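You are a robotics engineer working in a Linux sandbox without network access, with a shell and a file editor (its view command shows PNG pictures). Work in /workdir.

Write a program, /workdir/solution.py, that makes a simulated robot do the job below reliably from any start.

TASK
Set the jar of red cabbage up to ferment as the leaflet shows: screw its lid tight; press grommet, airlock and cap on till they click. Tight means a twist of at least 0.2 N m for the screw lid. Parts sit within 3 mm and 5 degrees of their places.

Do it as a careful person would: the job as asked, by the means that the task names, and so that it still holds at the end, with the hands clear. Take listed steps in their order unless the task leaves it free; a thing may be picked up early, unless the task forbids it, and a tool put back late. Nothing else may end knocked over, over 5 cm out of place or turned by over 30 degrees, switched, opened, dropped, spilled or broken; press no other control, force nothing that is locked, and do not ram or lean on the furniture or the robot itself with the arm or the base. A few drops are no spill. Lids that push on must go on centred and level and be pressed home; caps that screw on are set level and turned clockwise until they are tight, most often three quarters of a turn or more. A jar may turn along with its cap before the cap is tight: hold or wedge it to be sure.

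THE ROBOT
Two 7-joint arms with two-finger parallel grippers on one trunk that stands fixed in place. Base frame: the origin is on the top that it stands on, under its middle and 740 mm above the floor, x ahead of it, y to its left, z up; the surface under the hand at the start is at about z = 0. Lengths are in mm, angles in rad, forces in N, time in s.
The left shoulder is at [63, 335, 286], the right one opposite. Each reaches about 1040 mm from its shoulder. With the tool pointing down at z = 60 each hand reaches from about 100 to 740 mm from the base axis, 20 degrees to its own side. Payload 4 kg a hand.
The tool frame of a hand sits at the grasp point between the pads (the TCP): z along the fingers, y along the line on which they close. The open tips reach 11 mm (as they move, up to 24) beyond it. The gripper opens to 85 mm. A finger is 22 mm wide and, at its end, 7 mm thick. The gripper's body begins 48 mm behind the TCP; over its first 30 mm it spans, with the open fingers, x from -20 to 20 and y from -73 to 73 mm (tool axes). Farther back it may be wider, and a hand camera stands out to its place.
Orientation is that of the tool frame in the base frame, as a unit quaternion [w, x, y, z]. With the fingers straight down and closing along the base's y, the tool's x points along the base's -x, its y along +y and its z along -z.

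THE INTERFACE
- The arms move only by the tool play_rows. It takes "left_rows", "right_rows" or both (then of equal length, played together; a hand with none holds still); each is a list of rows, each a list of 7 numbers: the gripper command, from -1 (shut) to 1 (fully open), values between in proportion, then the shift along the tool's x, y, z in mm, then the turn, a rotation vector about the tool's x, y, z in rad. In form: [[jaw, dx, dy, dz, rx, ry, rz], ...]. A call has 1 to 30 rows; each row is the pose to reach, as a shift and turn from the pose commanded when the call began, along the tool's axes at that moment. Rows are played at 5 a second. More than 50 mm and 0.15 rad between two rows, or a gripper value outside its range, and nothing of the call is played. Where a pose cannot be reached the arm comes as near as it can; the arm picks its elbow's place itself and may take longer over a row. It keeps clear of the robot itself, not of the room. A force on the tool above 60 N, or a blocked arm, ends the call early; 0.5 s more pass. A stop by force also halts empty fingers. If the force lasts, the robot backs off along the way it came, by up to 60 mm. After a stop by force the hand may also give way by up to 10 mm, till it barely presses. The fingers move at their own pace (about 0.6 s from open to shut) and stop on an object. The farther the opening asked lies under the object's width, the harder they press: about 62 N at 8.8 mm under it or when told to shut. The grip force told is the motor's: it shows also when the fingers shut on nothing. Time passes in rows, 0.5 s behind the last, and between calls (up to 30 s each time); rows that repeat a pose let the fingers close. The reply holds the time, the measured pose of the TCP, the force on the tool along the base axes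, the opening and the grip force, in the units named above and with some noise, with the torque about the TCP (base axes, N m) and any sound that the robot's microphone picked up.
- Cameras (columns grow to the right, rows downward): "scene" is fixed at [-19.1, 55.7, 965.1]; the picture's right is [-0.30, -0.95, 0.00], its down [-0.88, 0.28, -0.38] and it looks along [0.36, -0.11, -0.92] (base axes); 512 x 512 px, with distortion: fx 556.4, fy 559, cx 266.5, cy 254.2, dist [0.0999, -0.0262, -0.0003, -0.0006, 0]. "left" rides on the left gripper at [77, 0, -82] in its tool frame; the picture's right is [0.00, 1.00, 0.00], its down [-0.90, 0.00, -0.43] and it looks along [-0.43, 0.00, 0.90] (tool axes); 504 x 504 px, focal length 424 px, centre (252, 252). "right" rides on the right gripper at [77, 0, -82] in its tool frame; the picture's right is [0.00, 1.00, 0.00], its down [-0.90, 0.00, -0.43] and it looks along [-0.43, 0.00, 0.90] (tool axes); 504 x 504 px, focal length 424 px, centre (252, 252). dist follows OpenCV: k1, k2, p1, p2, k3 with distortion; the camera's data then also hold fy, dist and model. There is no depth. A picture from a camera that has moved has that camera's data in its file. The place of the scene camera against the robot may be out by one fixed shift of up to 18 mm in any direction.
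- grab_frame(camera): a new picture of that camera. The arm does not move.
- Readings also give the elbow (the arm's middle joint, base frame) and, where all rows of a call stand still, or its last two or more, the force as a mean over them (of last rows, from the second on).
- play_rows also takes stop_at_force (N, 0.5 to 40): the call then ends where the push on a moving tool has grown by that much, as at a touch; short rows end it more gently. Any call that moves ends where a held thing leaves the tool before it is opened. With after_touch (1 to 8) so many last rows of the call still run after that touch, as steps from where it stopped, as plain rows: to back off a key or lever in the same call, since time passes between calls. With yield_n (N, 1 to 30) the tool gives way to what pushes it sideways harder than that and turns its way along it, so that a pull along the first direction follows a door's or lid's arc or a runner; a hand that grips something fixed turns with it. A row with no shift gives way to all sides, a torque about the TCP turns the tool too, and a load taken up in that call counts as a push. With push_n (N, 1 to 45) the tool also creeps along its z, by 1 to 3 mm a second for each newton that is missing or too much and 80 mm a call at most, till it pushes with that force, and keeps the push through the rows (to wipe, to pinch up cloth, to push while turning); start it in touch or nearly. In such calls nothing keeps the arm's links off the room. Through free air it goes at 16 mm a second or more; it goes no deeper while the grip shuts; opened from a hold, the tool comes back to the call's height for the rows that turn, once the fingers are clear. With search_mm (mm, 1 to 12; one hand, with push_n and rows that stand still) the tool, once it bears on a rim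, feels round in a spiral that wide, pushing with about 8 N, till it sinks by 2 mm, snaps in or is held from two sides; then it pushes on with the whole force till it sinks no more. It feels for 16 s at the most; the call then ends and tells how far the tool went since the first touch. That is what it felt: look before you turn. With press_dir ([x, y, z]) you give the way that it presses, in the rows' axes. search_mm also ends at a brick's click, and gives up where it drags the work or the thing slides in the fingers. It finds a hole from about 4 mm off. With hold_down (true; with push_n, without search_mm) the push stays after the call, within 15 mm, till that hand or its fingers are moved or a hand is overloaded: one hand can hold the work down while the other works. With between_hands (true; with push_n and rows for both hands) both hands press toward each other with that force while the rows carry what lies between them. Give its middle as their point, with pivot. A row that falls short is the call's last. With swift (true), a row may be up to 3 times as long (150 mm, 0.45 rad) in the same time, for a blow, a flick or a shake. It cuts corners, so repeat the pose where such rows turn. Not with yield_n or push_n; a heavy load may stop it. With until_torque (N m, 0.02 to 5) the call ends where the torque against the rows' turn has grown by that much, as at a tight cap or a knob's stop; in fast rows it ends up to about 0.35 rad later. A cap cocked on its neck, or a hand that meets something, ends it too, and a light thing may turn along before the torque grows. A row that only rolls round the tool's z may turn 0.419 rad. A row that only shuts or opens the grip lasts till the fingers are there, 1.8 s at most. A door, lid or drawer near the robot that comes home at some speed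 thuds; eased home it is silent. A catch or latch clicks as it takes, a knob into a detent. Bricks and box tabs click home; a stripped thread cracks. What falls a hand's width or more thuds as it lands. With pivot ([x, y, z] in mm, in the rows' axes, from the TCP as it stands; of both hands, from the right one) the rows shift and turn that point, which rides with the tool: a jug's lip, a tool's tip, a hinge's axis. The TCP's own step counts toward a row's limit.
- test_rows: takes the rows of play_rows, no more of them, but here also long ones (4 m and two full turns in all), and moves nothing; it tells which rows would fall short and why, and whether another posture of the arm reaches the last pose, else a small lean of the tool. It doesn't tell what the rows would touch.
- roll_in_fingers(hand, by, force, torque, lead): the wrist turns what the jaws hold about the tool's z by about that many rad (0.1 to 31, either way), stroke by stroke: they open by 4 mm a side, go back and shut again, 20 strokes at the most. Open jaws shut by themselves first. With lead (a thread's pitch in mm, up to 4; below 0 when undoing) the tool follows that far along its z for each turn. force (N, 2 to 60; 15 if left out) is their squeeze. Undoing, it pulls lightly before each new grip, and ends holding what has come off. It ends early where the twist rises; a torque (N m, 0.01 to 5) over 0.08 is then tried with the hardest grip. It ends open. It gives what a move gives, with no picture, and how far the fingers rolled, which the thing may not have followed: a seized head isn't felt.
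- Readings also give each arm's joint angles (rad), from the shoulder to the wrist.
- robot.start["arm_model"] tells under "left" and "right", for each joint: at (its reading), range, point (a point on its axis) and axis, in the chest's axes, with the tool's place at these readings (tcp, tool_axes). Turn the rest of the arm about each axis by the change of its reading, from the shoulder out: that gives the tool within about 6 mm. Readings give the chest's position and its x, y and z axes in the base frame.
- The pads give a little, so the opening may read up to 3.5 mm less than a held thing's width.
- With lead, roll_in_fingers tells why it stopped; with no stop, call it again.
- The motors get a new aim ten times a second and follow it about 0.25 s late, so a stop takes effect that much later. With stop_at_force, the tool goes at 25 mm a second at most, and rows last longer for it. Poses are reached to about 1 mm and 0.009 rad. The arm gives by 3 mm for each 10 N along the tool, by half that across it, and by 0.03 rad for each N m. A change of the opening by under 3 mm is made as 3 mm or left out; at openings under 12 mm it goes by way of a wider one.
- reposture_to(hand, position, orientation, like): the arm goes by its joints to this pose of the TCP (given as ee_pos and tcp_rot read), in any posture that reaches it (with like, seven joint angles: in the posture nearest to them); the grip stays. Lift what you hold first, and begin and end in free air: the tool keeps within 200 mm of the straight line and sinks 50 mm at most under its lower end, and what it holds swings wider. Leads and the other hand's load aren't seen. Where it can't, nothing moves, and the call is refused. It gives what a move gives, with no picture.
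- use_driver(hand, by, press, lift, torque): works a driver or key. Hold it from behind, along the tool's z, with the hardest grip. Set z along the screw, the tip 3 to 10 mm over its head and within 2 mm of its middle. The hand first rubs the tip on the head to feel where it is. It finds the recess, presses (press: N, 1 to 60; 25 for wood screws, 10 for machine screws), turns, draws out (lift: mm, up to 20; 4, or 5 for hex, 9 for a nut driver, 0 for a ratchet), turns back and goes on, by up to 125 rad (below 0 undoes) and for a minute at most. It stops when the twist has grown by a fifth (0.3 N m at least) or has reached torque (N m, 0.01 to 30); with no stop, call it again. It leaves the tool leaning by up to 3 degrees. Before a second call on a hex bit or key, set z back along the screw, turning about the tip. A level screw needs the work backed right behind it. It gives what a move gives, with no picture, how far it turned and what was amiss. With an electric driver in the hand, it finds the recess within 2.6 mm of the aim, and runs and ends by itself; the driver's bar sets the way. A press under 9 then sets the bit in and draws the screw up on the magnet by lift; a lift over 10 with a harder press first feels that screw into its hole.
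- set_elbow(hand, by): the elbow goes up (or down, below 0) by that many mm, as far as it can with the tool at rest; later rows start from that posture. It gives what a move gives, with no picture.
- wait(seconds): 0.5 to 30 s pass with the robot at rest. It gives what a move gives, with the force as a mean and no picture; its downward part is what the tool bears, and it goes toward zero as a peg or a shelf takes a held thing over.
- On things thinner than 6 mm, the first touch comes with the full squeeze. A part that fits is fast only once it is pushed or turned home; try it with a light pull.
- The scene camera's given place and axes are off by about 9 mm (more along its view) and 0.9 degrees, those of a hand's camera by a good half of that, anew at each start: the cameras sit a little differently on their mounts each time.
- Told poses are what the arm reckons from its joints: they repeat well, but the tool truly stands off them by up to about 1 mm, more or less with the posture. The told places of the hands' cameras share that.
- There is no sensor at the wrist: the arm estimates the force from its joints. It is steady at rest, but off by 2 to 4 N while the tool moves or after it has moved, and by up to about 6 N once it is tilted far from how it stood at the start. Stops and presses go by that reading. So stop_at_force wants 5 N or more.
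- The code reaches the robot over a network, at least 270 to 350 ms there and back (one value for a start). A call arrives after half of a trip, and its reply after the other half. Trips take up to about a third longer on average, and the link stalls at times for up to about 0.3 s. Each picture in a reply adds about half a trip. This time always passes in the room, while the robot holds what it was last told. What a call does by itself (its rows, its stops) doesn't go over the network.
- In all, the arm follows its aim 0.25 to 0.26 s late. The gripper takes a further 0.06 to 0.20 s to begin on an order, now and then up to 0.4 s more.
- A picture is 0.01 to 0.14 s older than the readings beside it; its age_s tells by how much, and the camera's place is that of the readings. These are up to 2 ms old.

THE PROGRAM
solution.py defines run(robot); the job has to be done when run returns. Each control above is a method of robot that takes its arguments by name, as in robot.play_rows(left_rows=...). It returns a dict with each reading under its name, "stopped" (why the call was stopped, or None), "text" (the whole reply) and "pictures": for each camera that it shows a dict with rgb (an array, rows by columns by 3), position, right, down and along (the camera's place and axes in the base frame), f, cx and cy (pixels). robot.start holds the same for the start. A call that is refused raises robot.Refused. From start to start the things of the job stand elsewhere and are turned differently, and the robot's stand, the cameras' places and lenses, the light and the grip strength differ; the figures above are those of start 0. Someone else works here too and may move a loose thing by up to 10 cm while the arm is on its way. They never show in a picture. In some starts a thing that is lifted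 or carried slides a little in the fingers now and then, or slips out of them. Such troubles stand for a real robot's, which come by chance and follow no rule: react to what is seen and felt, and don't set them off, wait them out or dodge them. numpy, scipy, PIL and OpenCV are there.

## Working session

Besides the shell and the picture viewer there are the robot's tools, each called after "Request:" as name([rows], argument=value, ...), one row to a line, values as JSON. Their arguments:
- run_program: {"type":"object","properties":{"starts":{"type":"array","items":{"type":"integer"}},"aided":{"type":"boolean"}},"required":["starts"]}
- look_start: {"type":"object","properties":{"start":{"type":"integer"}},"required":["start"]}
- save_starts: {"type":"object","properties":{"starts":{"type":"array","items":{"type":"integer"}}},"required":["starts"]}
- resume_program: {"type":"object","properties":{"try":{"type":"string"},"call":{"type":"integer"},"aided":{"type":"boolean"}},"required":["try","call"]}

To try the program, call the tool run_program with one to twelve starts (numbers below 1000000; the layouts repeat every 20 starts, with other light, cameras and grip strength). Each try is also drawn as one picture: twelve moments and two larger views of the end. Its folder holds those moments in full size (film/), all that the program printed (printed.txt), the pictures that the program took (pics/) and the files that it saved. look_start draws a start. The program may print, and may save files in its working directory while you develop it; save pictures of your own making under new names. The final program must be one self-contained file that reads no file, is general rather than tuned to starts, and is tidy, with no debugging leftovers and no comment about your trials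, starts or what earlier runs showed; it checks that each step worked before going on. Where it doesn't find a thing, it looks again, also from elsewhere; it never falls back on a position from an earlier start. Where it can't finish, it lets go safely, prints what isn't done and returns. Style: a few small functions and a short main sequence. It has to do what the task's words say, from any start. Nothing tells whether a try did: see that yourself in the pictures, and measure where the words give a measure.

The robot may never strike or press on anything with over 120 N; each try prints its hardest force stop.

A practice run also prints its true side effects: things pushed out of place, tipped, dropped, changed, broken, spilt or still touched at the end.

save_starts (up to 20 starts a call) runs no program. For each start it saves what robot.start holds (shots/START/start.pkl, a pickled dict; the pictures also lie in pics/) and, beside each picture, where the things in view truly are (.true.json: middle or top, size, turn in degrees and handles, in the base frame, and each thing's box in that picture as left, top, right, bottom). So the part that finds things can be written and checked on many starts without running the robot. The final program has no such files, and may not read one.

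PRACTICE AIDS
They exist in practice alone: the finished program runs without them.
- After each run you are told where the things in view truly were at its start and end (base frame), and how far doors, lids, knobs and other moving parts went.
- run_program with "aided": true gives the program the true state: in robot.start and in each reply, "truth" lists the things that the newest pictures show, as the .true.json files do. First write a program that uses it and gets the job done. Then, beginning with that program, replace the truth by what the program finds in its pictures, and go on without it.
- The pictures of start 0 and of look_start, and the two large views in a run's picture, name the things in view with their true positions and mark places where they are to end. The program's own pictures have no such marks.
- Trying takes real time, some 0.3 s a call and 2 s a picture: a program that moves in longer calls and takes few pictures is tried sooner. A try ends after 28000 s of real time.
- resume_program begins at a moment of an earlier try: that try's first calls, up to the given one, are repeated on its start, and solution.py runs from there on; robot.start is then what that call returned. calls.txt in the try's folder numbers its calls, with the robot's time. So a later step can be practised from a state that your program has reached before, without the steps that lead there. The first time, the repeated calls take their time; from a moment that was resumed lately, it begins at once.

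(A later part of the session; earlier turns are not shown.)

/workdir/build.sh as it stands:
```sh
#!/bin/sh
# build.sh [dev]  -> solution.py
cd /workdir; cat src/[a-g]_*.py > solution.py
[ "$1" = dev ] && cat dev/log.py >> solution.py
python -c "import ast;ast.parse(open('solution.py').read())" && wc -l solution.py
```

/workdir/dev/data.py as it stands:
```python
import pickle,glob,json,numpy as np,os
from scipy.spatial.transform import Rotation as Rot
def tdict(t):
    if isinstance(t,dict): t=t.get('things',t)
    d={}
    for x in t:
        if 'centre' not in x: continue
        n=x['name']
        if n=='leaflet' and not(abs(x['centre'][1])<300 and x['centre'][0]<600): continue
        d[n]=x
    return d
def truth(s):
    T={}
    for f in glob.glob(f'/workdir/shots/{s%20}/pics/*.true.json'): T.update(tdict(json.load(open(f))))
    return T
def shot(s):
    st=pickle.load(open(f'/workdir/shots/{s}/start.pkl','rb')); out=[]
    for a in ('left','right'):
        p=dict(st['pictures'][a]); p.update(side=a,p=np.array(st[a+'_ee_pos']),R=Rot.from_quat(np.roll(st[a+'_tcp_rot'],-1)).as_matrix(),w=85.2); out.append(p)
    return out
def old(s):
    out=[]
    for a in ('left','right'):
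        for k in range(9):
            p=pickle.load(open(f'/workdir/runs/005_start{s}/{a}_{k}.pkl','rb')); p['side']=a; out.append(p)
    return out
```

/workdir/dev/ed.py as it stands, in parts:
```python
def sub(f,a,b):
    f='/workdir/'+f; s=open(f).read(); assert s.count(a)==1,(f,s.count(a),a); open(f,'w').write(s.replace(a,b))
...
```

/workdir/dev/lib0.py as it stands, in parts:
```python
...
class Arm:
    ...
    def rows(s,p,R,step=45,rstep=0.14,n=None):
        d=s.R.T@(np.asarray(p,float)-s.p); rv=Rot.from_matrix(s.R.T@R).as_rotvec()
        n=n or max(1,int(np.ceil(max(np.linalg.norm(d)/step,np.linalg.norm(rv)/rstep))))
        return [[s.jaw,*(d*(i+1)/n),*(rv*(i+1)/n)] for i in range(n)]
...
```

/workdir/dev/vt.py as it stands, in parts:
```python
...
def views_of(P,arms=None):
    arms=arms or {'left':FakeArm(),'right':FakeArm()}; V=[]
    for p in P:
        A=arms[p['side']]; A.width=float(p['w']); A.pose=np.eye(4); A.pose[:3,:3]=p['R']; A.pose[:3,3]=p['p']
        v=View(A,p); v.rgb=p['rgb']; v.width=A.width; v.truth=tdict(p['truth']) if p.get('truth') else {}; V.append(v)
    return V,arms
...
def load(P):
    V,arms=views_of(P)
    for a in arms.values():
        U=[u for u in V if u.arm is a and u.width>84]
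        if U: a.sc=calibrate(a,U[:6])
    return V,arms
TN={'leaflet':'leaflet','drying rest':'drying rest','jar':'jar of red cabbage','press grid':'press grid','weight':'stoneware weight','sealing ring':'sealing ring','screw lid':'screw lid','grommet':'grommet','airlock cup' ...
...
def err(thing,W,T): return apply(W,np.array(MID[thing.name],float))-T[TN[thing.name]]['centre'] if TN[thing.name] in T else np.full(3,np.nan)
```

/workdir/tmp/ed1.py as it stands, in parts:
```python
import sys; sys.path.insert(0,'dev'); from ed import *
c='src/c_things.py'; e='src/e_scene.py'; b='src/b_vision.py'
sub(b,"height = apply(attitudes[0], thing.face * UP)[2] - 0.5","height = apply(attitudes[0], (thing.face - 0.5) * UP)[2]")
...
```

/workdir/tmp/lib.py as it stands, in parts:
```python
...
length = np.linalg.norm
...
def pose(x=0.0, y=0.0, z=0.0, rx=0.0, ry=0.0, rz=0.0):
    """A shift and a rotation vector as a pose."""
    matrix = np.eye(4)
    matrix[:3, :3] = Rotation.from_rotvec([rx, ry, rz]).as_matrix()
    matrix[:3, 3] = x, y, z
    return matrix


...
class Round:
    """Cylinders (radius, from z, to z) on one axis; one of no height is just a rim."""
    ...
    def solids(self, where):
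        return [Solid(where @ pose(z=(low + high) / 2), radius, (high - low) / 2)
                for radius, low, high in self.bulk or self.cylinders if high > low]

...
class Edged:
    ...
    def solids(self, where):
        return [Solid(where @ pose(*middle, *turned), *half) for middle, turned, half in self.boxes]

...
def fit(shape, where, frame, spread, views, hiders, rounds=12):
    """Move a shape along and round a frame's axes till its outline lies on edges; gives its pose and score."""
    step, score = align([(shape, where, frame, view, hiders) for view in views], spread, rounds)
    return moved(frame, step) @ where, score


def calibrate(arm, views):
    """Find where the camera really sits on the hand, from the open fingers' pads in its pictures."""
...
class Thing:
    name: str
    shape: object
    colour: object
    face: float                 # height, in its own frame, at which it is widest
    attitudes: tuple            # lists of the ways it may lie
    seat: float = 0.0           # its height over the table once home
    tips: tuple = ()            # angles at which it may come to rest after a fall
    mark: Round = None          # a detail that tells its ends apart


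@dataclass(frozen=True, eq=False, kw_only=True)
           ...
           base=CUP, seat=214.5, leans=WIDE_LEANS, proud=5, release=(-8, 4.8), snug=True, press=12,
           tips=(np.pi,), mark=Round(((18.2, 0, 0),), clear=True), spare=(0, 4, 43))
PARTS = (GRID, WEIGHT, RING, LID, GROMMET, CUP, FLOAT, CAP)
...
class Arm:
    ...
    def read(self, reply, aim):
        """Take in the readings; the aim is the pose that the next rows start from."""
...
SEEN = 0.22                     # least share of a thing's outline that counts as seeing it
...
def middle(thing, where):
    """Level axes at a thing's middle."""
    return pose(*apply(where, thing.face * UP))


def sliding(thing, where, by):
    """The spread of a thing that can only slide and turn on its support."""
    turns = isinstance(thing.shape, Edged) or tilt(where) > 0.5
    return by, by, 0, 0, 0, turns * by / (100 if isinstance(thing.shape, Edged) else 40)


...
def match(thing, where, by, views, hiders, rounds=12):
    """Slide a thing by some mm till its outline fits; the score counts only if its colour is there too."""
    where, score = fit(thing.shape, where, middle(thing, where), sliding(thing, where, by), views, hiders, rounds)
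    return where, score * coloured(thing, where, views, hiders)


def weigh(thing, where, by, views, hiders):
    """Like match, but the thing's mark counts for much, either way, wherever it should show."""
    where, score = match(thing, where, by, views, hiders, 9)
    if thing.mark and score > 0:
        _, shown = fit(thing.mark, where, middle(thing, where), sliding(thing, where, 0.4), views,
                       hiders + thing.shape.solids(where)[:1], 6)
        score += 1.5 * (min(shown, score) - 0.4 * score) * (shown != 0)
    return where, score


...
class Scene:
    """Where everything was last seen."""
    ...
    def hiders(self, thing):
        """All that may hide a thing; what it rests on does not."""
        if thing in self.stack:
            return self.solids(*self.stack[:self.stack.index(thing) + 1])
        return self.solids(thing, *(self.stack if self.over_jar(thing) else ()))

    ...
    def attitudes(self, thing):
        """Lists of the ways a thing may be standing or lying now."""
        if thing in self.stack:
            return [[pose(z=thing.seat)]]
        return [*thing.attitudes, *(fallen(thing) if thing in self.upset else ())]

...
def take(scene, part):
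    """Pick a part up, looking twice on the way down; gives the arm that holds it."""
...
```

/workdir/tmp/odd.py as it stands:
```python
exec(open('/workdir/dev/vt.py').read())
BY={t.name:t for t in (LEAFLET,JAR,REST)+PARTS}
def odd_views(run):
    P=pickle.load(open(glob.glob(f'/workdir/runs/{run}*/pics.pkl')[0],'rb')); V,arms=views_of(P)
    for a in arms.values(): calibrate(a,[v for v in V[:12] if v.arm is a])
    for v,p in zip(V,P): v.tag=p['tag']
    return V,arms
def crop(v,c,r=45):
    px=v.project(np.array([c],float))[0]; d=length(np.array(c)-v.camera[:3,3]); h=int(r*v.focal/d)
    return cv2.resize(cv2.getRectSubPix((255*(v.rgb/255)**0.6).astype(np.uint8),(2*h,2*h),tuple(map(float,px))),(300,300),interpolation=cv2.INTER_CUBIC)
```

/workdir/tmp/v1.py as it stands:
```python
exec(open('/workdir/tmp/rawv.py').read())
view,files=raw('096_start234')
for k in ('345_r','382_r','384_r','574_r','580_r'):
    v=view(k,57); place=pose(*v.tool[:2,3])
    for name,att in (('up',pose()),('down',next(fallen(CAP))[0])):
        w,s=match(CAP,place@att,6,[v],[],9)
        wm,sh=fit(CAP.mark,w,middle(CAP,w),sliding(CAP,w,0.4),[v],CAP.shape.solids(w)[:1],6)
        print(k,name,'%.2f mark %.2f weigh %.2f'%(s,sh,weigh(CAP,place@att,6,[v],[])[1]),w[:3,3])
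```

```bash
cd /workdir && cat dev/vt.py | head -40; python - <<'E'
import pickle,glob
P=pickle.load(open(glob.glob('/workdir/runs/077_*/pics.pkl')[0],'rb'))
print(len(P),P[20].keys()); print([ (f[0],f[3] if not hasattr(f[3],'__len__') else 'sp') for f in P[12]['fits']]); print(P[12]['truth'][:2])
E
```

```text
import sys,time; sys.path.insert(0,'/workdir/dev')
from data import *; from sheet import *
for f in ('a_geom','b_vision','c_things','d_arm','e_scene'): exec(open(f'/workdir/src/{f}.py').read())
np.set_printoptions(suppress=True,precision=2,linewidth=160)
NOM=np.eye(4); a=np.arcsin(0.4305); NOM[:3]=np.column_stack([[0,1,0],[-np.cos(a),0,-np.sin(a)],[-np.sin(a),0,np.cos(a)],[77,0,-81.5]])
class FakeArm:
    def __init__(s): s.told_mount=NOM.copy(); s.mount=NOM.copy()
def views_of(P,arms=None):
    arms=arms or {'left':FakeArm(),'right':FakeArm()}; V=[]
    for p in P:
        A=arms[p['side']]; A.width=float(p['w']); A.pose=np.eye(4); A.pose[:3,:3]=p['R']; A.pose[:3,3]=p['p']
        v=View(A,p); v.rgb=p['rgb']; v.width=A.width; v.truth=tdict(p['truth']) if p.get('truth') else {}; V.append(v)
    return V,arms
def draw(view,items,crop=None,k=3,gamma=0.7):
    im=(255*(view.rgb/255)**gamma).astype(np.uint8); im=cv2.resize(im,None,fx=k,fy=k,interpolation=cv2.INTER_CUBIC); allp=[]
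    for shape,where,hid in items:
        px=trace(shape,where,where,view,hid)[0]; allp.append(px)
        for q in px: cv2.circle(im,tuple(np.round((q+0.5)*k-0.5).astype(int)),1,(255,0,255) if k<5 else (255,255,0),-1)
    allp=np.vstack(allp)
    if crop and len(allp):
        c=(allp.min(0)+allp.max(0))/2*k; h=int((allp.max(0)-allp.min(0)).max()/2*k*crop)+10
        im=cv2.getRectSubPix(im,(2*h,2*h),(float(c[0]),float(c[1])))
    return im
def load(P):
    V,arms=views_of(P)
    for a in arms.values():
        U=[u for u in V if u.arm is a and u.width>84]
        if U: a.sc=calibrate(a,U[:6])
    return V,arms
TN={'leaflet':'leaflet','drying rest':'drying rest','jar':'jar of red cabbage','press grid':'press grid','weight':'stoneware weight','sealing ring':'sealing ring','screw lid':'screw lid','grommet':'grommet','airlock cup':'airlock cup','float':'float','airlock cap':'airlock cap'}
MID={'leaflet':(96.5,0,133),'drying rest':(-65,0,17),'jar':(0,0,70),'press grid':(0,0,15.5),'weight':(0,0,12.5),'sealing ring':(0,0,3.2),'screw lid':(0,0,22),'grommet':(0,0,9),'airlock cup':(0,0,35.5),'float':(0,0,17),'airlock cap':(0,0,7.5)}
def err(thing,W,T): return apply(W,np.array(MID[thing.name],float))-T[TN[thing.name]]['centre'] if TN[thing.name] in T else np.full(3,np.nan)
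125 dict_keys(['position', 'right', 'down', 'along', 'f', 'cx', 'cy', 'age_s', 'rgb', 'side', 'p', 'R', 'w', 'truth', 'n', 'load', 'poses', 'stack'])
[('press grid', 6)]
[{'name': 'jar of red cabbage', 'centre': [277.0, -50.0, 70.0], 'size': [116.0, 116.0, 140.0], 'yaw': -114.0, 'tilt': 0, 'foot_top_z': [0.0, 140.0]}, {'name': 'press grid', 'centre': [379.0, -315.0, 16.0], 'size': [58.0, 58.0, 31.0], 'yaw': -102.0, 'tilt': 0, 'foot_top_z': [0.0, 31.0]}]
```

```bash
cd /workdir && cat > tmp/v2.py <<'E'
"""(outline, mark) scores of every attitude in the first close look of each take."""
import os; os.environ['OMP_NUM_THREADS']='1'
exec(open('/workdir/tmp/odd.py').read())
from multiprocessing import Pool
cv2.setNumThreads(1)
deg=lambda W:int(round(np.degrees(np.arccos(np.clip(W[2,2],-1,1)))))
def one(f):
    P=pickle.load(open(f,'rb')); out=[]
    if len(P)<13 or 'poses' not in P[0]: return out
    V,arms=views_of(P)
    for a in arms.values():
        U=[v for v in V if v.arm is a and v.width>84]
        if len(U)>=6: calibrate(a,U[:6])
    for i,(v,q) in enumerate(zip(V,P)):
        if not('fits' in q and q['load'] is None): continue
        name,where,frame,sp,res,sc=q['fits'][-1]; p=BY[name]
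        if name in q['stack'] or p not in PARTS or not p.mark or hasattr(sp,'__len__') or sp!=6 or TN[name] not in v.truth or sc<SEEN: continue
        if length(err(p,res,v.truth))>8: continue
        S=Scene.__new__(Scene); S.poses={BY[k]:w for k,w in q['poses'].items()}; S.stack=[BY[k] for k in q['stack']]; S.upset={p}; S.poses[p]=res
        hid=S.hiders(p); place=pose(*middle(p,res)[:2,3]); rows=[]
        for way in [res]+[place@w for ws in S.attitudes(p) for w in ws[::2]]:
            w,s=match(p,way,6,[v],hid,9)
            sh=fit(p.mark,w,middle(p,w),sliding(p,w,0.4),[v],hid+p.shape.solids(w)[:1],6)[1] if s>0 else 0
            rows.append((deg(w),w[:3,2].copy(),s,sh))
        out.append(dict(run=f.split('/')[-2],pic=i,name=name,tilt=v.truth[TN[name]]['tilt'],rows=rows))
    return out
if __name__=='__main__':
    fs=sorted(glob.glob('/workdir/runs/077*/pics.pkl')+glob.glob('/workdir/runs/090*/pics.pkl'))
    with Pool(2) as p: R=sum(p.map(one,fs,1),[])
    pickle.dump(R,open('/workdir/tmp/att.pkl','wb')); print(len(R))
E
time python tmp/v2.py
```

```text
147
real	1m6.295s
user	2m0.290s
sys	0m6.424s
```

```bash
cd /workdir && cat > tmp/v3.py <<'E'
import pickle,numpy as np,collections
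R=pickle.load(open('/workdir/tmp/att.pkl','rb'))
def right(r,row):
    if r['name']=='airlock cup': return row[1]@r['rows'][0][1]>0.8
    return abs(row[0]-r['tilt'])<20
def W(row,n): return row[2]+1.5*(min(row[3],row[2])-n*row[2])*(row[3]!=0)
for name in sorted({r['name'] for r in R}):
    print('==',name)
    for t in sorted({round(r['tilt']/15)*15 for r in R if r['name']==name}):
        rs=[r for r in R if r['name']==name and round(r['tilt']/15)*15==t]; line='  tilt %3d n%2d'%(t,len(rs))
        sh=[max((x for x in r['rows'] if right(r,x)),key=lambda x:W(x,.4),default=None) for r in rs]
        line+=' true mark share %.2f..%.2f'%tuple(np.percentile([x[3]/x[2] for x in sh if x and x[2]>0] or [np.nan],[0,100]))
        for n in (.4,.5,.6):
            m=[max((W(x,n) for x in r['rows'] if right(r,x)),default=np.nan)-max((W(x,n) for x in r['rows'] if not right(r,x)),default=0) for r in rs]
            line+=' | n=%.1f margins %s'%(n,np.sort(m)[:3].round(2))
        print(line)
E
python tmp/v3.py
```

```text
== airlock cap
  tilt   0 n25 true mark share 0.00..0.00 | n=0.4 margins [-0.04 -0.02 -0.02] | n=0.5 margins [0.06 0.08 0.08] | n=0.6 margins [0.16 0.18 0.18]
  tilt 180 n 3 true mark share 0.94..1.04 | n=0.4 margins [0.57 0.59 0.73] | n=0.5 margins [0.48 0.49 0.63] | n=0.6 margins [0.39 0.4  0.53]
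== airlock cup
  tilt  90 n35 true mark share 0.00..0.97 | n=0.4 margins [-0.02  0.18  0.21] | n=0.5 margins [-0.02  0.13  0.22] | n=0.6 margins [-0.02  0.05  0.25]
== float
  tilt   0 n25 true mark share 0.67..1.04 | n=0.4 margins [-0.06  0.19  0.19] | n=0.5 margins [-0.06  0.2   0.2 ] | n=0.6 margins [-0.05  0.21  0.21]
  tilt  90 n 3 true mark share 0.00..0.44 | n=0.4 margins [-0.01  0.01  0.02] | n=0.5 margins [-0.01  0.03  0.06] | n=0.6 margins [-0.03  0.07  0.1 ]
== grommet
  tilt   0 n26 true mark share 0.00..0.00 | n=0.4 margins [0.64 0.67 0.69] | n=0.5 margins [0.64 0.67 0.69] | n=0.6 margins [0.64 0.67 0.69]
== screw lid
  tilt   0 n30 true mark share 0.00..0.00 | n=0.4 margins [0.22 0.24 0.24] | n=0.5 margins [0.26 0.28 0.29] | n=0.6 margins [0.3  0.32 0.34]
```

```bash
cd /workdir && python - <<'E'
exec(open('dev/ed.py').read())
sub('src/c_things.py','''    mark: Round = None          # a detail that tells its ends apart
''','''    mark: Round = None          # a detail that tells its ends apart
    even: float = 0.4           # how well that shows, against the whole outline, when it tells nothing either way
''')
sub('src/c_things.py','mark=Round(((18.2, 0, 0),), clear=True), spare','mark=Round(((18.2, 0, 0),), clear=True), even=0.6, spare')
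sub('src/e_scene.py','- 0.4 * score) * (shown != 0)','- thing.even * score) * (shown != 0)')
E
./build.sh; cp solution.py tmp/lib.py; python tmp/v1.py; cp tmp/final_096.py solution.py
cat >> tmp/v3.py <<'E'
for r in R:
    m=max((W(x,.4) for x in r['rows'] if right(r,x)),default=np.nan)-max((W(x,.4) for x in r['rows'] if not right(r,x)),default=0)
    if r['name']!='airlock cap' and m<0.1: print(r['run'],r['pic'],r['name'],r['tilt'],[(x[0],round(x[2],2),round(x[3],2)) for x in r['rows'][:1]+sorted(r['rows'],key=lambda x:-W(x,.4))[:3]])
E
python tmp/v3.py | tail -6
```

```text
1363 solution.py
345_r up 0.62 mark 0.00 weigh 0.62 [111.92 136.74   0.  ]
345_r down 0.67 mark 0.20 weigh 0.37 [112.22 136.66  15.  ]
382_r up 0.57 mark 0.00 weigh 0.57 [84.28 87.03  0.  ]
382_r down 0.64 mark 0.23 weigh 0.40 [84.51 87.25 15.  ]
384_r up 0.58 mark 0.00 weigh 0.58 [84.29 87.33  0.  ]
384_r down 0.60 mark 0.20 weigh 0.36 [84.43 87.48 15.  ]
574_r up 0.56 mark 0.00 weigh 0.56 [83.7  85.66  0.  ]
574_r down 0.66 mark 0.65 weigh 1.04 [83.82 85.86 15.  ]
580_r up 0.58 mark 0.00 weigh 0.58 [83.62 85.25  0.  ]
580_r down 0.67 mark 0.71 weigh 1.08 [83.98 85.49 15.  ]
  tilt   0 n30 true mark share 0.00..0.00 | n=0.4 margins [0.22 0.24 0.24] | n=0.5 margins [0.26 0.28 0.29] | n=0.6 margins [0.3  0.32 0.34]
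077_start168 137 float 89 [(90, np.float64(0.5), -0.02), (180, np.float64(0.28), 0.22), (90, np.float64(0.44), 0.0), (90, np.float64(0.19), 0.24)]
077_start168 139 float 89 [(90, np.float64(0.5), 0.0), (90, np.float64(0.5), 0.0), (90, np.float64(0.5), 0.0), (90, np.float64(0.5), 0.0)]
077_start168 142 float 89 [(90, np.float64(0.57), 0.25), (90, np.float64(0.57), 0.25), (90, np.float64(0.57), 0.25), (90, np.float64(0.58), 0.25)]
077_start170 87 airlock cup 90 [(90, np.float64(0.72), 0.0), (90, np.float64(0.73), 0.0), (90, np.float64(0.73), 0.0), (90, np.float64(0.72), 0.0)]
090_start180 54 float 0 [(0, np.float64(0.59), 0.39), (180, np.float64(0.65), 0.42), (0, np.float64(0.59), 0.39), (0, np.float64(0.59), 0.39)]
```

```bash
cd /workdir && python - <<'E'
import glob,json
from PIL import Image, ImageDraw
sel=[]
for r in (236,241):
    fs=sorted(glob.glob(f'runs/096_start{r}/pics/*.png')); n=[int(f.split('/')[-1][:3]) for f in fs]
    for i in range(1,len(n)-1):
        if n[i+1]-n[i]>55: print(r,n[i-2:i+5]); sel.append([(r,f) for f in fs[i-1:i+4]])
S=300; W=Image.new('RGB',(5*S,len(sel)*S))
for j,row in enumerate(sel):
    for i,(r,f) in enumerate(row):
        im=Image.open(f).convert('RGB').crop((77,130,427,480)).resize((S,S)); ImageDraw.Draw(im).text((4,4),f'{r} '+f.split('/')[-1][:5],fill=(255,255,0)); W.paste(im,(i*S,j*S))
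W.save('tmp/m.png')
E
```

```text
236 [161, 164, 166, 245, 248, 251, 259]
236 [323, 327, 329, 406, 409, 411, 419]
241 [164, 166, 175, 231, 237, 239, 244]
241 [244, 247, 249, 327, 330, 332, 357]
```

View /workdir/tmp/m.png

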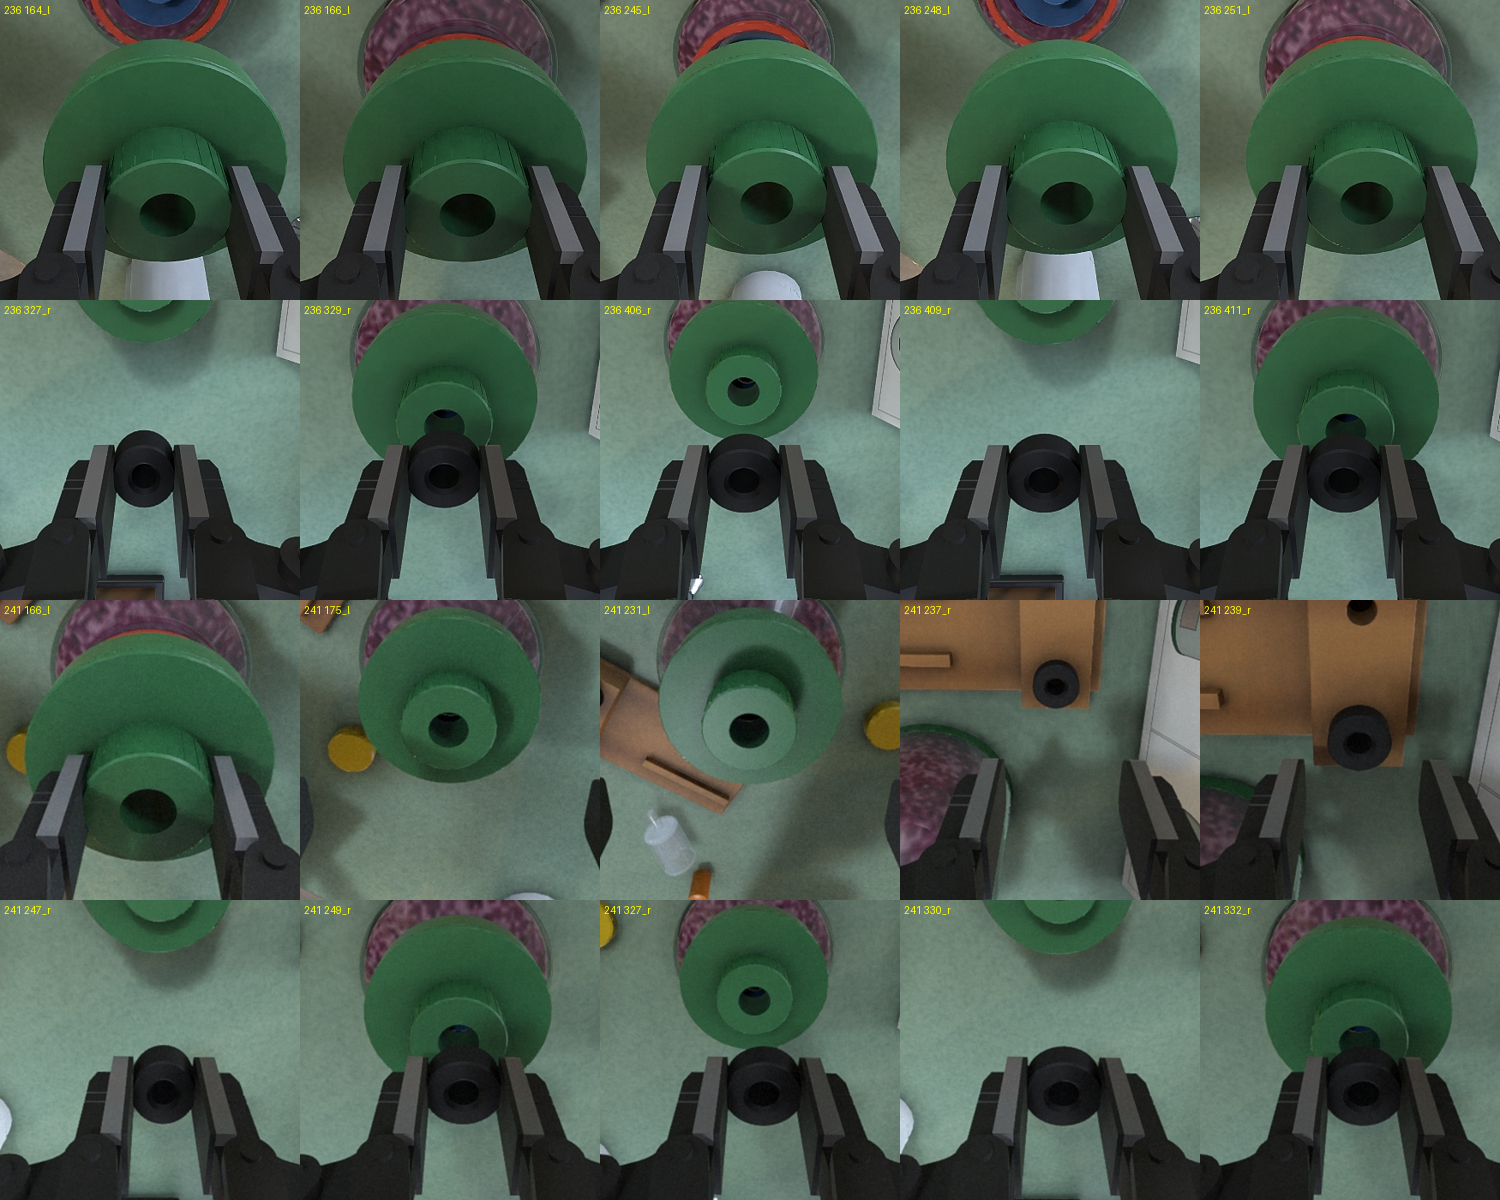

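```bash
cd /workdir && ./build.sh && cp solution.py tmp/final_097.py && rm -rf tmp/src_097 && cp -r src tmp/src_097 && awk 'length>120' solution.py; diff tmp/final_096.py solution.py
```

```text
1363 solution.py
389a390
>     even: float = 0.4           # how well that shows, against the whole outline, when it tells nothing either way
453c454
<            tips=(np.pi,), mark=Round(((18.2, 0, 0),), clear=True), spare=(0, 4, 43))
---
>            tips=(np.pi,), mark=Round(((18.2, 0, 0),), clear=True), even=0.6, spare=(0, 4, 43))
645c646
<         score += 1.5 * (min(shown, score) - 0.4 * score) * (shown != 0)
---
>         score += 1.5 * (min(shown, score) - thing.even * score) * (shown != 0)
```

Request:
run_program(starts=[246,247,248,249,250,251,252,253,254,255,256,257])

```text
start 246: the program ran to its end; ended at 1082 s after 445 calls; force stops 0; side effects: none; picture: runs/097_start246/film.png
truly, at the start (base frame, mm): jar of red cabbage middle [284.0, -27.0, 70.0], turned -68.0 degrees; press grid middle [90.0, -75.0, 16.0], turned -113.0 degrees; stoneware weight middle [473.0, -133.0, 13.0], turned -168.0 degrees; sealing ring middle [222.0, 114.0, 19.0], turned -85.0 degrees; float middle [132.0, 222.0, 17.0], turned 87.0 degrees; screw lid middle [211.0, -251.0, 22.0], turned 170.0 degrees; grommet middle [334.0, 97.0, 36.0], turned -85.0 degrees; airlock cup middle [319.0, 245.0, 18.0], turned -50.0 degrees; airlock cap middle [290.0, 326.0, 8.0], turned -120.0 degrees; leaflet middle [529.0, 130.0, 133.0], turned -90.0 degrees; leaflet middle [721.0, 180.0, 133.0], turned 90.0 degrees; drying rest middle [267.0, 118.0, 17.0], turned -85.0 degrees
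truly, at the end (base frame, mm): jar of red cabbage middle [285.0, -27.0, 70.0], turned -68.0 degrees; stoneware weight middle [285.0, -27.0, 122.0], turned -165.0 degrees; float middle [286.0, -28.0, 204.0], turned 86.0 degrees; screw lid middle [285.0, -27.0, 142.0], turned -18.0 degrees; grommet middle [285.0, -27.0, 166.0], turned -90.0 degrees; airlock cup middle [285.0, -27.0, 190.0], turned 150.0 degrees; airlock cap middle [285.0, -27.0, 222.0], turned -119.0 degrees; knurled nut middle [255.0, -490.0, 205.0], turned -90.0 degrees; copper hopper middle [255.0, -490.0, 144.0], turned -90.0 degrees; coffee mill middle [255.0, -490.0, 103.0], turned -90.0 degrees; grounds drawer middle [237.0, -490.0, 44.0], turned -90.0 degrees; scrap tray middle [240.0, -655.0, 14.0], turned -90.0 degrees
grommet: it stuck 6 mm too high

start 247: the program ran to its end; ended at 903 s after 340 calls; force stops 0; side effects: none; picture: runs/097_start247/film.png
truly, at the start (base frame, mm): jar of red cabbage middle [332.0, -30.0, 70.0], turned -96.0 degrees; press grid middle [327.0, -224.0, 16.0], turned 162.0 degrees; stoneware weight middle [454.0, -225.0, 13.0], turned 5.0 degrees; sealing ring middle [191.0, 99.0, 19.0], turned -89.0 degrees; float middle [351.0, 204.0, 17.0], turned -148.0 degrees; screw lid middle [161.0, -118.0, 22.0], turned -126.0 degrees; grommet middle [302.0, 75.0, 36.0], turned -89.0 degrees; airlock cup middle [174.0, 239.0, 18.0], turned 97.0 degrees; airlock cap middle [273.0, 218.0, 8.0], turned 98.0 degrees; leaflet middle [529.0, 80.0, 133.0], turned -90.0 degrees; leaflet middle [721.0, 130.0, 133.0], turned 90.0 degrees; drying rest middle [236.0, 100.0, 17.0], turned -89.0 degrees
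truly, at the end (base frame, mm): jar of red cabbage middle [332.0, -30.0, 70.0], turned -96.0 degrees; stoneware weight middle [333.0, -32.0, 122.0], turned 5.0 degrees; screw lid middle [332.0, -30.0, 142.0], turned 48.0 degrees; grommet middle [332.0, -30.0, 166.0], turned -90.0 degrees; airlock cup middle [332.0, -30.0, 190.0], turned 135.0 degrees; airlock cap middle [332.0, -30.0, 222.0], turned 98.0 degrees; knurled nut middle [255.0, -540.0, 205.0], turned -90.0 degrees; copper hopper middle [255.0, -540.0, 144.0], turned -90.0 degrees; coffee mill middle [255.0, -540.0, 103.0], turned -90.0 degrees; grounds drawer middle [237.0, -540.0, 44.0], turned -90.0 degrees; scrap tray middle [240.0, -705.0, 14.0], turned -90.0 degrees

start 248: the program ran to its end; ended at 890 s after 350 calls; force stops 0; side effects: none; picture: runs/097_start248/film.png
truly, at the start (base frame, mm): jar of red cabbage middle [321.0, -73.0, 70.0], turned -92.0 degrees; press grid middle [373.0, -202.0, 16.0], turned -74.0 degrees; stoneware weight middle [384.0, -309.0, 13.0], turned 98.0 degrees; sealing ring middle [262.0, 86.0, 19.0], turned -89.0 degrees; float middle [308.0, 173.0, 17.0], turned -101.0 degrees; screw lid middle [218.0, -301.0, 22.0], turned -82.0 degrees; grommet middle [372.0, 61.0, 36.0], turned -89.0 degrees; airlock cup middle [171.0, 66.0, 18.0], turned 84.0 degrees; airlock cap middle [255.0, 205.0, 8.0], turned 87.0 degrees; leaflet middle [529.0, 30.0, 133.0], turned -90.0 degrees; drying rest middle [307.0, 87.0, 17.0], turned -89.0 degrees; orange t-shirt middle [757.0, -319.0, 36.0], its own corners (two of the hem, then the upper outer ends) [[836.0, -314.0, 5.0], [764.0, -322.0, 5.0], [708.0, -221.0, 5.0], [812.0, -396.0,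 5.0]], the middle of its top edge [673.0, -296.0, 9.0], 20% lying open; enamel basin middle [760.0, -310.0, 40.0], turned 90.0 degrees; leaflet middle [721.0, 80.0, 133.0], turned 90.0 degrees; new burr middle [220.0, -460.0, 41.0], turned -90.0 degrees
truly, at the end (base frame, mm): jar of red cabbage middle [322.0, -73.0, 70.0], turned -91.0 degrees; stoneware weight middle [322.0, -72.0, 122.0], turned 100.0 degrees; float middle [322.0, -72.0, 204.0], turned -105.0 degrees; screw lid middle [322.0, -73.0, 142.0], turned 91.0 degrees; grommet middle [322.0, -73.0, 166.0], turned -90.0 degrees; airlock cup middle [322.0, -73.0, 190.0], turned 150.0 degrees; airlock cap middle [322.0, -73.0, 222.0], turned 88.0 degrees; copper hopper middle [255.0, -590.0, 144.0], turned -90.0 degrees; coffee mill middle [255.0, -590.0, 103.0], turned -90.0 degrees; grounds drawer middle [237.0, -590.0, 44.0], turned -90.0 degrees; scrap tray middle [240.0, -755.0, 14.0], turned -90.0 degrees; new burr middle [220.0, -460.0, 41.0], turned -90.0 degrees

start 249: the program ran to its end; ended at 946 s after 354 calls; force stops 0; side effects: none; picture: runs/097_start249/film.png
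truly, at the start (base frame, mm): jar of red cabbage middle [306.0, 48.0, 70.0], turned -110.0 degrees; press grid middle [387.0, -221.0, 16.0], turned -110.0 degrees; stoneware weight middle [458.0, -105.0, 13.0], turned -165.0 degrees; sealing ring middle [179.0, 219.0, 19.0], turned -80.0 degrees; float middle [165.0, 34.0, 17.0], turned 164.0 degrees; screw lid middle [141.0, -84.0, 22.0], turned -75.0 degrees; grommet middle [292.0, 211.0, 36.0], turned -80.0 degrees; airlock cup middle [195.0, 357.0, 18.0], turned -113.0 degrees; airlock cap middle [319.0, 374.0, 8.0], turned 43.0 degrees; leaflet middle [529.0, 180.0, 133.0], turned -90.0 degrees; leaflet middle [721.0, 230.0, 133.0], turned 90.0 degrees; drying rest middle [223.0, 227.0, 17.0], turned -80.0 degrees
truly, at the end (base frame, mm): jar of red cabbage middle [306.0, 48.0, 70.0], turned -110.0 degrees; stoneware weight middle [306.0, 48.0, 122.0], turned -165.0 degrees; float middle [305.0, 49.0, 204.0], turned 162.0 degrees; screw lid middle [306.0, 48.0, 142.0], turned 97.0 degrees; grommet middle [306.0, 48.0, 166.0], turned -78.0 degrees; airlock cup middle [306.0, 48.0, 190.0], turned -180.0 degrees; airlock cap middle [306.0, 48.0, 222.0], turned 43.0 degrees; copper hopper middle [255.0, -440.0, 144.0], turned -90.0 degrees; scrap tray middle [240.0, -605.0, 14.0], turned -90.0 degrees; coffee mill middle [255.0, -440.0, 103.0], turned -90.0 degrees; grounds drawer middle [237.0, -440.0, 44.0], turned -90.0 degrees

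start 250: the program ran to its end; ended at 871 s after 340 calls; force stops 0; side effects: none; picture: runs/097_start250/film.png
truly, at the start (base frame, mm): jar of red cabbage middle [277.0, -51.0, 70.0], turned -114.0 degrees; press grid middle [379.0, -315.0, 16.0], turned -102.0 degrees; stoneware weight middle [441.0, -176.0, 13.0], turned 177.0 degrees; sealing ring middle [253.0, 97.0, 19.0], turned -92.0 degrees; float middle [54.0, 133.0, 17.0], turned -127.0 degrees; screw lid middle [255.0, -264.0, 22.0], turned -129.0 degrees; grommet middle [362.0, 66.0, 36.0], turned -92.0 degrees; airlock cup middle [102.0, 121.0, 18.0], turned 23.0 degrees; airlock cap middle [295.0, 275.0, 8.0], turned 13.0 degrees; leaflet middle [529.0, 80.0, 133.0], turned -90.0 degrees; drying rest middle [298.0, 95.0, 17.0], turned -92.0 degrees; leaflet middle [721.0, 130.0, 133.0], turned 90.0 degrees
truly, at the end (base frame, mm): jar of red cabbage middle [277.0, -50.0, 70.0], turned -115.0 degrees; stoneware weight middle [278.0, -49.0, 122.0], turned 176.0 degrees; float middle [278.0, -48.0, 204.0], turned -128.0 degrees; screw lid middle [277.0, -50.0, 142.0], turned 43.0 degrees; grommet middle [277.0, -50.0, 166.0], turned -91.0 degrees; airlock cup middle [277.0, -50.0, 190.0], turned 149.0 degrees; airlock cap middle [277.0, -50.0, 222.0], turned 20.0 degrees; knurled nut middle [255.0, -540.0, 205.0], turned -90.0 degrees; copper hopper middle [255.0, -540.0, 144.0], turned -90.0 degrees; coffee mill middle [255.0, -540.0, 103.0], turned -90.0 degrees; grounds drawer middle [237.0, -540.0, 44.0], turned -90.0 degrees; scrap tray middle [240.0, -705.0, 14.0], turned -90.0 degrees

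start 251: the program ran to its end; ended at 898 s after 345 calls; force stops 0; side effects: none; picture: runs/097_start251/film.png
truly, at the start (base frame, mm): jar of red cabbage middle [326.0, -54.0, 70.0], turned -81.0 degrees; press grid middle [462.0, -209.0, 16.0], turned -41.0 degrees; stoneware weight middle [320.0, -312.0, 13.0], turned -94.0 degrees; sealing ring middle [229.0, 86.0, 19.0], turned -94.0 degrees; float middle [174.0, -2.0, 17.0], turned 116.0 degrees; screw lid middle [308.0, -203.0, 22.0], turned -34.0 degrees; grommet middle [337.0, 52.0, 36.0], turned -94.0 degrees; airlock cup middle [278.0, 252.0, 18.0], turned 2.0 degrees; airlock cap middle [154.0, 222.0, 8.0], turned 166.0 degrees; leaflet middle [520.0, 78.0, 133.0], turned -89.0 degrees; drying rest middle [274.0, 83.0, 17.0], turned -94.0 degrees; new burr middle [220.0, -410.0, 41.0], turned -90.0 degrees; orange t-shirt middle [757.0, -269.0, 36.0], its own corners (two of the hem, then the upper outer ends) [[836.0, -264.0, 5.0], [764.0, -272.0, 5.0], [708.0, -171.0, 5.0], [812.0, -346.0, 5.0]], the middle of its top edge [673.0, -246.0, 9.0], 20% lying open
truly, at the end (base frame, mm): jar of red cabbage middle [326.0, -54.0, 70.0], turned -81.0 degrees; stoneware weight middle [327.0, -54.0, 122.0], turned -93.0 degrees; float middle [328.0, -53.0, 204.0], turned 118.0 degrees; screw lid middle [326.0, -54.0, 142.0], turned 139.0 degrees; grommet middle [326.0, -54.0, 166.0], turned -91.0 degrees; airlock cup middle [326.0, -54.0, 190.0], turned 150.0 degrees; airlock cap middle [326.0, -54.0, 222.0], turned 166.0 degrees; knurled nut middle [255.0, -540.0, 205.0], turned -90.0 degrees; copper hopper middle [255.0, -540.0, 144.0], turned -90.0 degrees; coffee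 mill middle [255.0, -540.0, 103.0], turned -90.0 degrees; grounds drawer middle [237.0, -540.0, 44.0], turned -90.0 degrees; scrap tray middle [240.0, -705.0, 14.0], turned -90.0 degrees

start 252: the program ran to its end; ended at 898 s after 339 calls; force stops 0; side effects: none; picture: runs/097_start252/film.png
truly, at the start (base frame, mm): jar of red cabbage middle [332.0, -77.0, 70.0], turned -84.0 degrees; press grid middle [114.0, -13.0, 16.0], turned 24.0 degrees; stoneware weight middle [308.0, -264.0, 13.0], turned -128.0 degrees; sealing ring middle [260.0, 50.0, 19.0], turned -90.0 degrees; float middle [153.0, 191.0, 17.0], turned -82.0 degrees; screw lid middle [193.0, -205.0, 22.0], turned 80.0 degrees; grommet middle [370.0, 23.0, 36.0], turned -90.0 degrees; airlock cup middle [165.0, 123.0, 18.0], turned 10.0 degrees; airlock cap middle [272.0, 148.0, 8.0], turned -20.0 degrees; leaflet middle [521.0, 42.0, 133.0], turned -92.0 degrees; drying rest middle [305.0, 50.0, 17.0], turned -90.0 degrees; new burr middle [220.0, -460.0, 41.0], turned -90.0 degrees
truly, at the end (base frame, mm): jar of red cabbage middle [333.0, -77.0, 70.0], turned -84.0 degrees; float middle [333.0, -77.0, 204.0], turned -81.0 degrees; screw lid middle [333.0, -77.0, 142.0], turned -110.0 degrees; grommet middle [333.0, -77.0, 166.0], turned -91.0 degrees; airlock cup middle [333.0, -77.0, 190.0], turned -179.0 degrees; airlock cap middle [333.0, -77.0, 222.0], turned -17.0 degrees; copper hopper middle [255.0, -590.0, 144.0], turned -90.0 degrees; coffee mill middle [255.0, -590.0, 103.0], turned -90.0 degrees; grounds drawer middle [237.0, -590.0, 44.0], turned -90.0 degrees; scrap tray middle [240.0, -755.0, 14.0], turned -90.0 degrees; new burr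 middle [220.0, -460.0, 41.0], turned -90.0 degrees

start 253: the program ran to its end; ended at 928 s after 374 calls; force stops 0; side effects: none; picture: runs/097_start253/film.png
truly, at the start (base frame, mm): jar of red cabbage middle [278.0, -98.0, 70.0], turned -90.0 degrees; press grid middle [291.0, -205.0, 16.0], turned -93.0 degrees; stoneware weight middle [127.0, -58.0, 13.0], turned 61.0 degrees; sealing ring middle [238.0, 49.0, 19.0], turned -88.0 degrees; float middle [216.0, 220.0, 17.0], turned -10.0 degrees; screw lid middle [329.0, -359.0, 22.0], turned -29.0 degrees; grommet middle [349.0, 26.0, 36.0], turned -88.0 degrees; airlock cup middle [369.0, 127.0, 18.0], turned 158.0 degrees; airlock cap middle [280.0, 273.0, 8.0], turned 170.0 degrees; leaflet middle [507.0, 38.0, 133.0], turned -88.0 degrees; drying rest middle [283.0, 51.0, 17.0], turned -88.0 degrees; leaflet middle [721.0, 80.0, 133.0], turned 90.0 degrees
truly, at the end (base frame, mm): jar of red cabbage middle [279.0, -98.0, 70.0], turned -90.0 degrees; screw lid middle [279.0, -98.0, 142.0], turned 143.0 degrees; grommet middle [279.0, -98.0, 166.0], turned -90.0 degrees; airlock cup middle [279.0, -98.0, 190.0], turned -30.0 degrees; airlock cap middle [279.0, -98.0, 222.0], turned 170.0 degrees; copper hopper middle [255.0, -590.0, 144.0], turned -90.0 degrees; coffee mill middle [255.0, -590.0, 103.0], turned -90.0 degrees; grounds drawer middle [237.0, -590.0, 44.0], turned -90.0 degrees; scrap tray middle [240.0, -755.0, 14.0], turned -90.0 degrees; new burr middle [220.0, -460.0, 41.0], turned -90.0 degrees
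airlock cap: a part popped out

start 254: the program ran to its end; ended at 906 s after 356 calls; force stops 0; side effects: none; picture: runs/097_start254/film.png
truly, at the start (base frame, mm): jar of red cabbage middle [340.0, -56.0, 70.0], turned -75.0 degrees; press grid middle [96.0, -217.0, 16.0], turned 29.0 degrees; stoneware weight middle [428.0, -205.0, 13.0], turned -98.0 degrees; sealing ring middle [222.0, 86.0, 19.0], turned -91.0 degrees; float middle [204.0, 287.0, 17.0], turned 165.0 degrees; screw lid middle [117.0, -102.0, 22.0], turned 103.0 degrees; grommet middle [331.0, 57.0, 36.0], turned -91.0 degrees; airlock cup middle [379.0, 196.0, 18.0], turned 45.0 degrees; airlock cap middle [112.0, 138.0, 8.0], turned 95.0 degrees; leaflet middle [529.0, 80.0, 133.0], turned -90.0 degrees; drying rest middle [267.0, 85.0, 17.0], turned -91.0 degrees; leaflet middle [721.0, 130.0, 133.0], turned 90.0 degrees; orange t-shirt middle [757.0, -269.0, 36.0], its own corners (two of the hem, then the upper outer ends) [[836.0, -264.0, 5.0], [764.0, -272.0, 5.0], [708.0, -171.0, 5.0], [812.0, -346.0, 5.0]], the middle of its top edge [673.0, -246.0, 9.0], 20% lying open
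truly, at the end (base frame, mm): jar of red cabbage middle [341.0, -55.0, 70.0], turned -75.0 degrees; stoneware weight middle [342.0, -55.0, 122.0], turned -92.0 degrees; float middle [341.0, -55.0, 204.0], turned 163.0 degrees; screw lid middle [341.0, -55.0, 142.0], turned -83.0 degrees; grommet middle [341.0, -55.0, 166.0], turned -90.0 degrees; airlock cup middle [341.0, -55.0, 190.0], turned 150.0 degrees; airlock cap middle [341.0, -55.0, 222.0], turned 95.0 degrees; knurled nut middle [255.0, -540.0, 205.0], turned -90.0 degrees; copper hopper middle [255.0, -540.0, 144.0], turned -90.0 degrees; coffee mill middle [255.0, -540.0, 103.0], turned -90.0 degrees; grounds drawer middle [237.0, -540.0, 44.0], turned -90.0 degrees; scrap tray middle [240.0, -705.0, 14.0], turned -90.0 degrees

start 255: the program ran to its end; ended at 941 s after 368 calls; force stops 0; side effects: none; picture: runs/097_start255/film.png
truly, at the start (base frame, mm): jar of red cabbage middle [318.0, -42.0, 70.0], turned -92.0 degrees; press grid middle [363.0, -284.0, 16.0], turned -21.0 degrees; stoneware weight middle [176.0, -82.0, 13.0], turned 8.0 degrees; sealing ring middle [197.0, 103.0, 19.0], turned -77.0 degrees; float middle [227.0, 341.0, 17.0], turned -160.0 degrees; screw lid middle [197.0, -258.0, 22.0], turned 76.0 degrees; grommet middle [310.0, 101.0, 36.0], turned -77.0 degrees; airlock cup middle [266.0, 305.0, 18.0], turned -82.0 degrees; airlock cap middle [314.0, 226.0, 8.0], turned -90.0 degrees; leaflet middle [529.0, 80.0, 133.0], turned -90.0 degrees; drying rest middle [241.0, 113.0, 17.0], turned -77.0 degrees; leaflet middle [721.0, 130.0, 133.0], turned 90.0 degrees
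truly, at the end (base frame, mm): jar of red cabbage middle [319.0, -42.0, 70.0], turned -92.0 degrees; stoneware weight middle [318.0, -41.0, 122.0], turned 3.0 degrees; float middle [320.0, -41.0, 204.0], turned -159.0 degrees; screw lid middle [319.0, -42.0, 142.0], turned -112.0 degrees; grommet middle [319.0, -42.0, 166.0], turned -75.0 degrees; airlock cup middle [319.0, -42.0, 190.0], turned 150.0 degrees; airlock cap middle [319.0, -42.0, 222.0], turned -88.0 degrees; knurled nut middle [255.0, -540.0, 205.0], turned -90.0 degrees; copper hopper middle [255.0, -540.0, 144.0], turned -90.0 degrees; coffee mill middle [255.0, -540.0, 103.0], turned -90.0 degrees; grounds drawer middle [237.0, -540.0, 44.0], turned -90.0 degrees; scrap tray middle [240.0, -705.0, 14.0], turned -90.0 degrees

start 256: the program ran to its end; ended at 898 s after 344 calls; force stops 0; side effects: none; picture: runs/097_start256/film.png
truly, at the start (base frame, mm): jar of red cabbage middle [302.0, -60.0, 70.0], turned -74.0 degrees; press grid middle [155.0, -31.0, 16.0], turned -132.0 degrees; stoneware weight middle [330.0, -241.0, 13.0], turned -6.0 degrees; sealing ring middle [260.0, 100.0, 19.0], turned -90.0 degrees; float middle [164.0, 260.0, 17.0], turned 156.0 degrees; screw lid middle [232.0, -277.0, 22.0], turned -178.0 degrees; grommet middle [370.0, 73.0, 36.0], turned -90.0 degrees; airlock cup middle [349.0, 287.0, 18.0], turned 77.0 degrees; airlock cap middle [315.0, 193.0, 8.0], turned 69.0 degrees; leaflet middle [519.0, 57.0, 133.0], turned -88.0 degrees; drying rest middle [305.0, 100.0, 17.0], turned -90.0 degrees; leaflet middle [721.0, 130.0, 133.0], turned 90.0 degrees; knurled nut middle [255.0, -540.0, 205.0], turned -90.0 degrees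; new burr middle [220.0, -410.0, 41.0], turned -90.0 degrees; copper hopper middle [255.0, -540.0, 144.0], turned -90.0 degrees
truly, at the end (base frame, mm): jar of red cabbage middle [302.0, -60.0, 70.0], turned -74.0 degrees; stoneware weight middle [303.0, -60.0, 122.0], turned -6.0 degrees; float middle [304.0, -61.0, 204.0], turned 158.0 degrees; screw lid middle [302.0, -60.0, 142.0], turned -7.0 degrees; grommet middle [302.0, -60.0, 166.0], turned -90.0 degrees; airlock cup middle [302.0, -60.0, 190.0], turned 150.0 degrees; airlock cap middle [302.0, -60.0, 222.0], turned 67.0 degrees; knurled nut middle [255.0, -540.0, 205.0], turned -90.0 degrees; copper hopper middle [255.0, -540.0, 144.0], turned -90.0 degrees; coffee mill middle [255.0, -540.0, 103.0], turned -90.0 degrees; grounds drawer middle [237.0, -540.0, 44.0], turned -90.0 degrees; scrap tray middle [240.0, -705.0, 14.0], turned -90.0 degrees

start 257: the program ran to its end; ended at 1152 s after 434 calls; force stops 0; side effects: none; picture: runs/097_start257/film.png
truly, at the start (base frame, mm): jar of red cabbage middle [309.0, -63.0, 70.0], turned -100.0 degrees; press grid middle [376.0, -354.0, 16.0], turned -65.0 degrees; stoneware weight middle [318.0, -266.0, 13.0], turned -82.0 degrees; sealing ring middle [242.0, 122.0, 19.0], turned -115.0 degrees; float middle [162.0, 248.0, 17.0], turned -125.0 degrees; screw lid middle [152.0, -191.0, 22.0], turned 98.0 degrees; grommet middle [330.0, 50.0, 36.0], turned -115.0 degrees; airlock cup middle [174.0, -38.0, 18.0], turned -147.0 degrees; airlock cap middle [321.0, 258.0, 8.0], turned -10.0 degrees; leaflet middle [525.0, 68.0, 133.0], turned -89.0 degrees; leaflet middle [721.0, 130.0, 133.0], turned 90.0 degrees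; drying rest middle [283.0, 102.0, 17.0], turned -115.0 degrees
truly, at the end (base frame, mm): jar of red cabbage middle [310.0, -63.0, 70.0], turned -101.0 degrees; float middle [310.0, -63.0, 205.0], turned -123.0 degrees; screw lid middle [310.0, -63.0, 142.0], turned -82.0 degrees; grommet middle [310.0, -63.0, 166.0], turned -113.0 degrees; airlock cup middle [310.0, -63.0, 190.0], turned 60.0 degrees; airlock cap middle [310.0, -63.0, 222.0], turned -10.0 degrees; knurled nut middle [255.0, -540.0, 205.0], turned -90.0 degrees; copper hopper middle [255.0, -540.0, 144.0], turned -90.0 degrees; coffee mill middle [255.0, -540.0, 103.0], turned -90.0 degrees; grounds drawer middle [237.0, -540.0, 44.0], turned -90.0 degrees; scrap tray middle [240.0, -705.0, 14.0], turned -90.0 degrees
weight: it slipped out of the fingers
```

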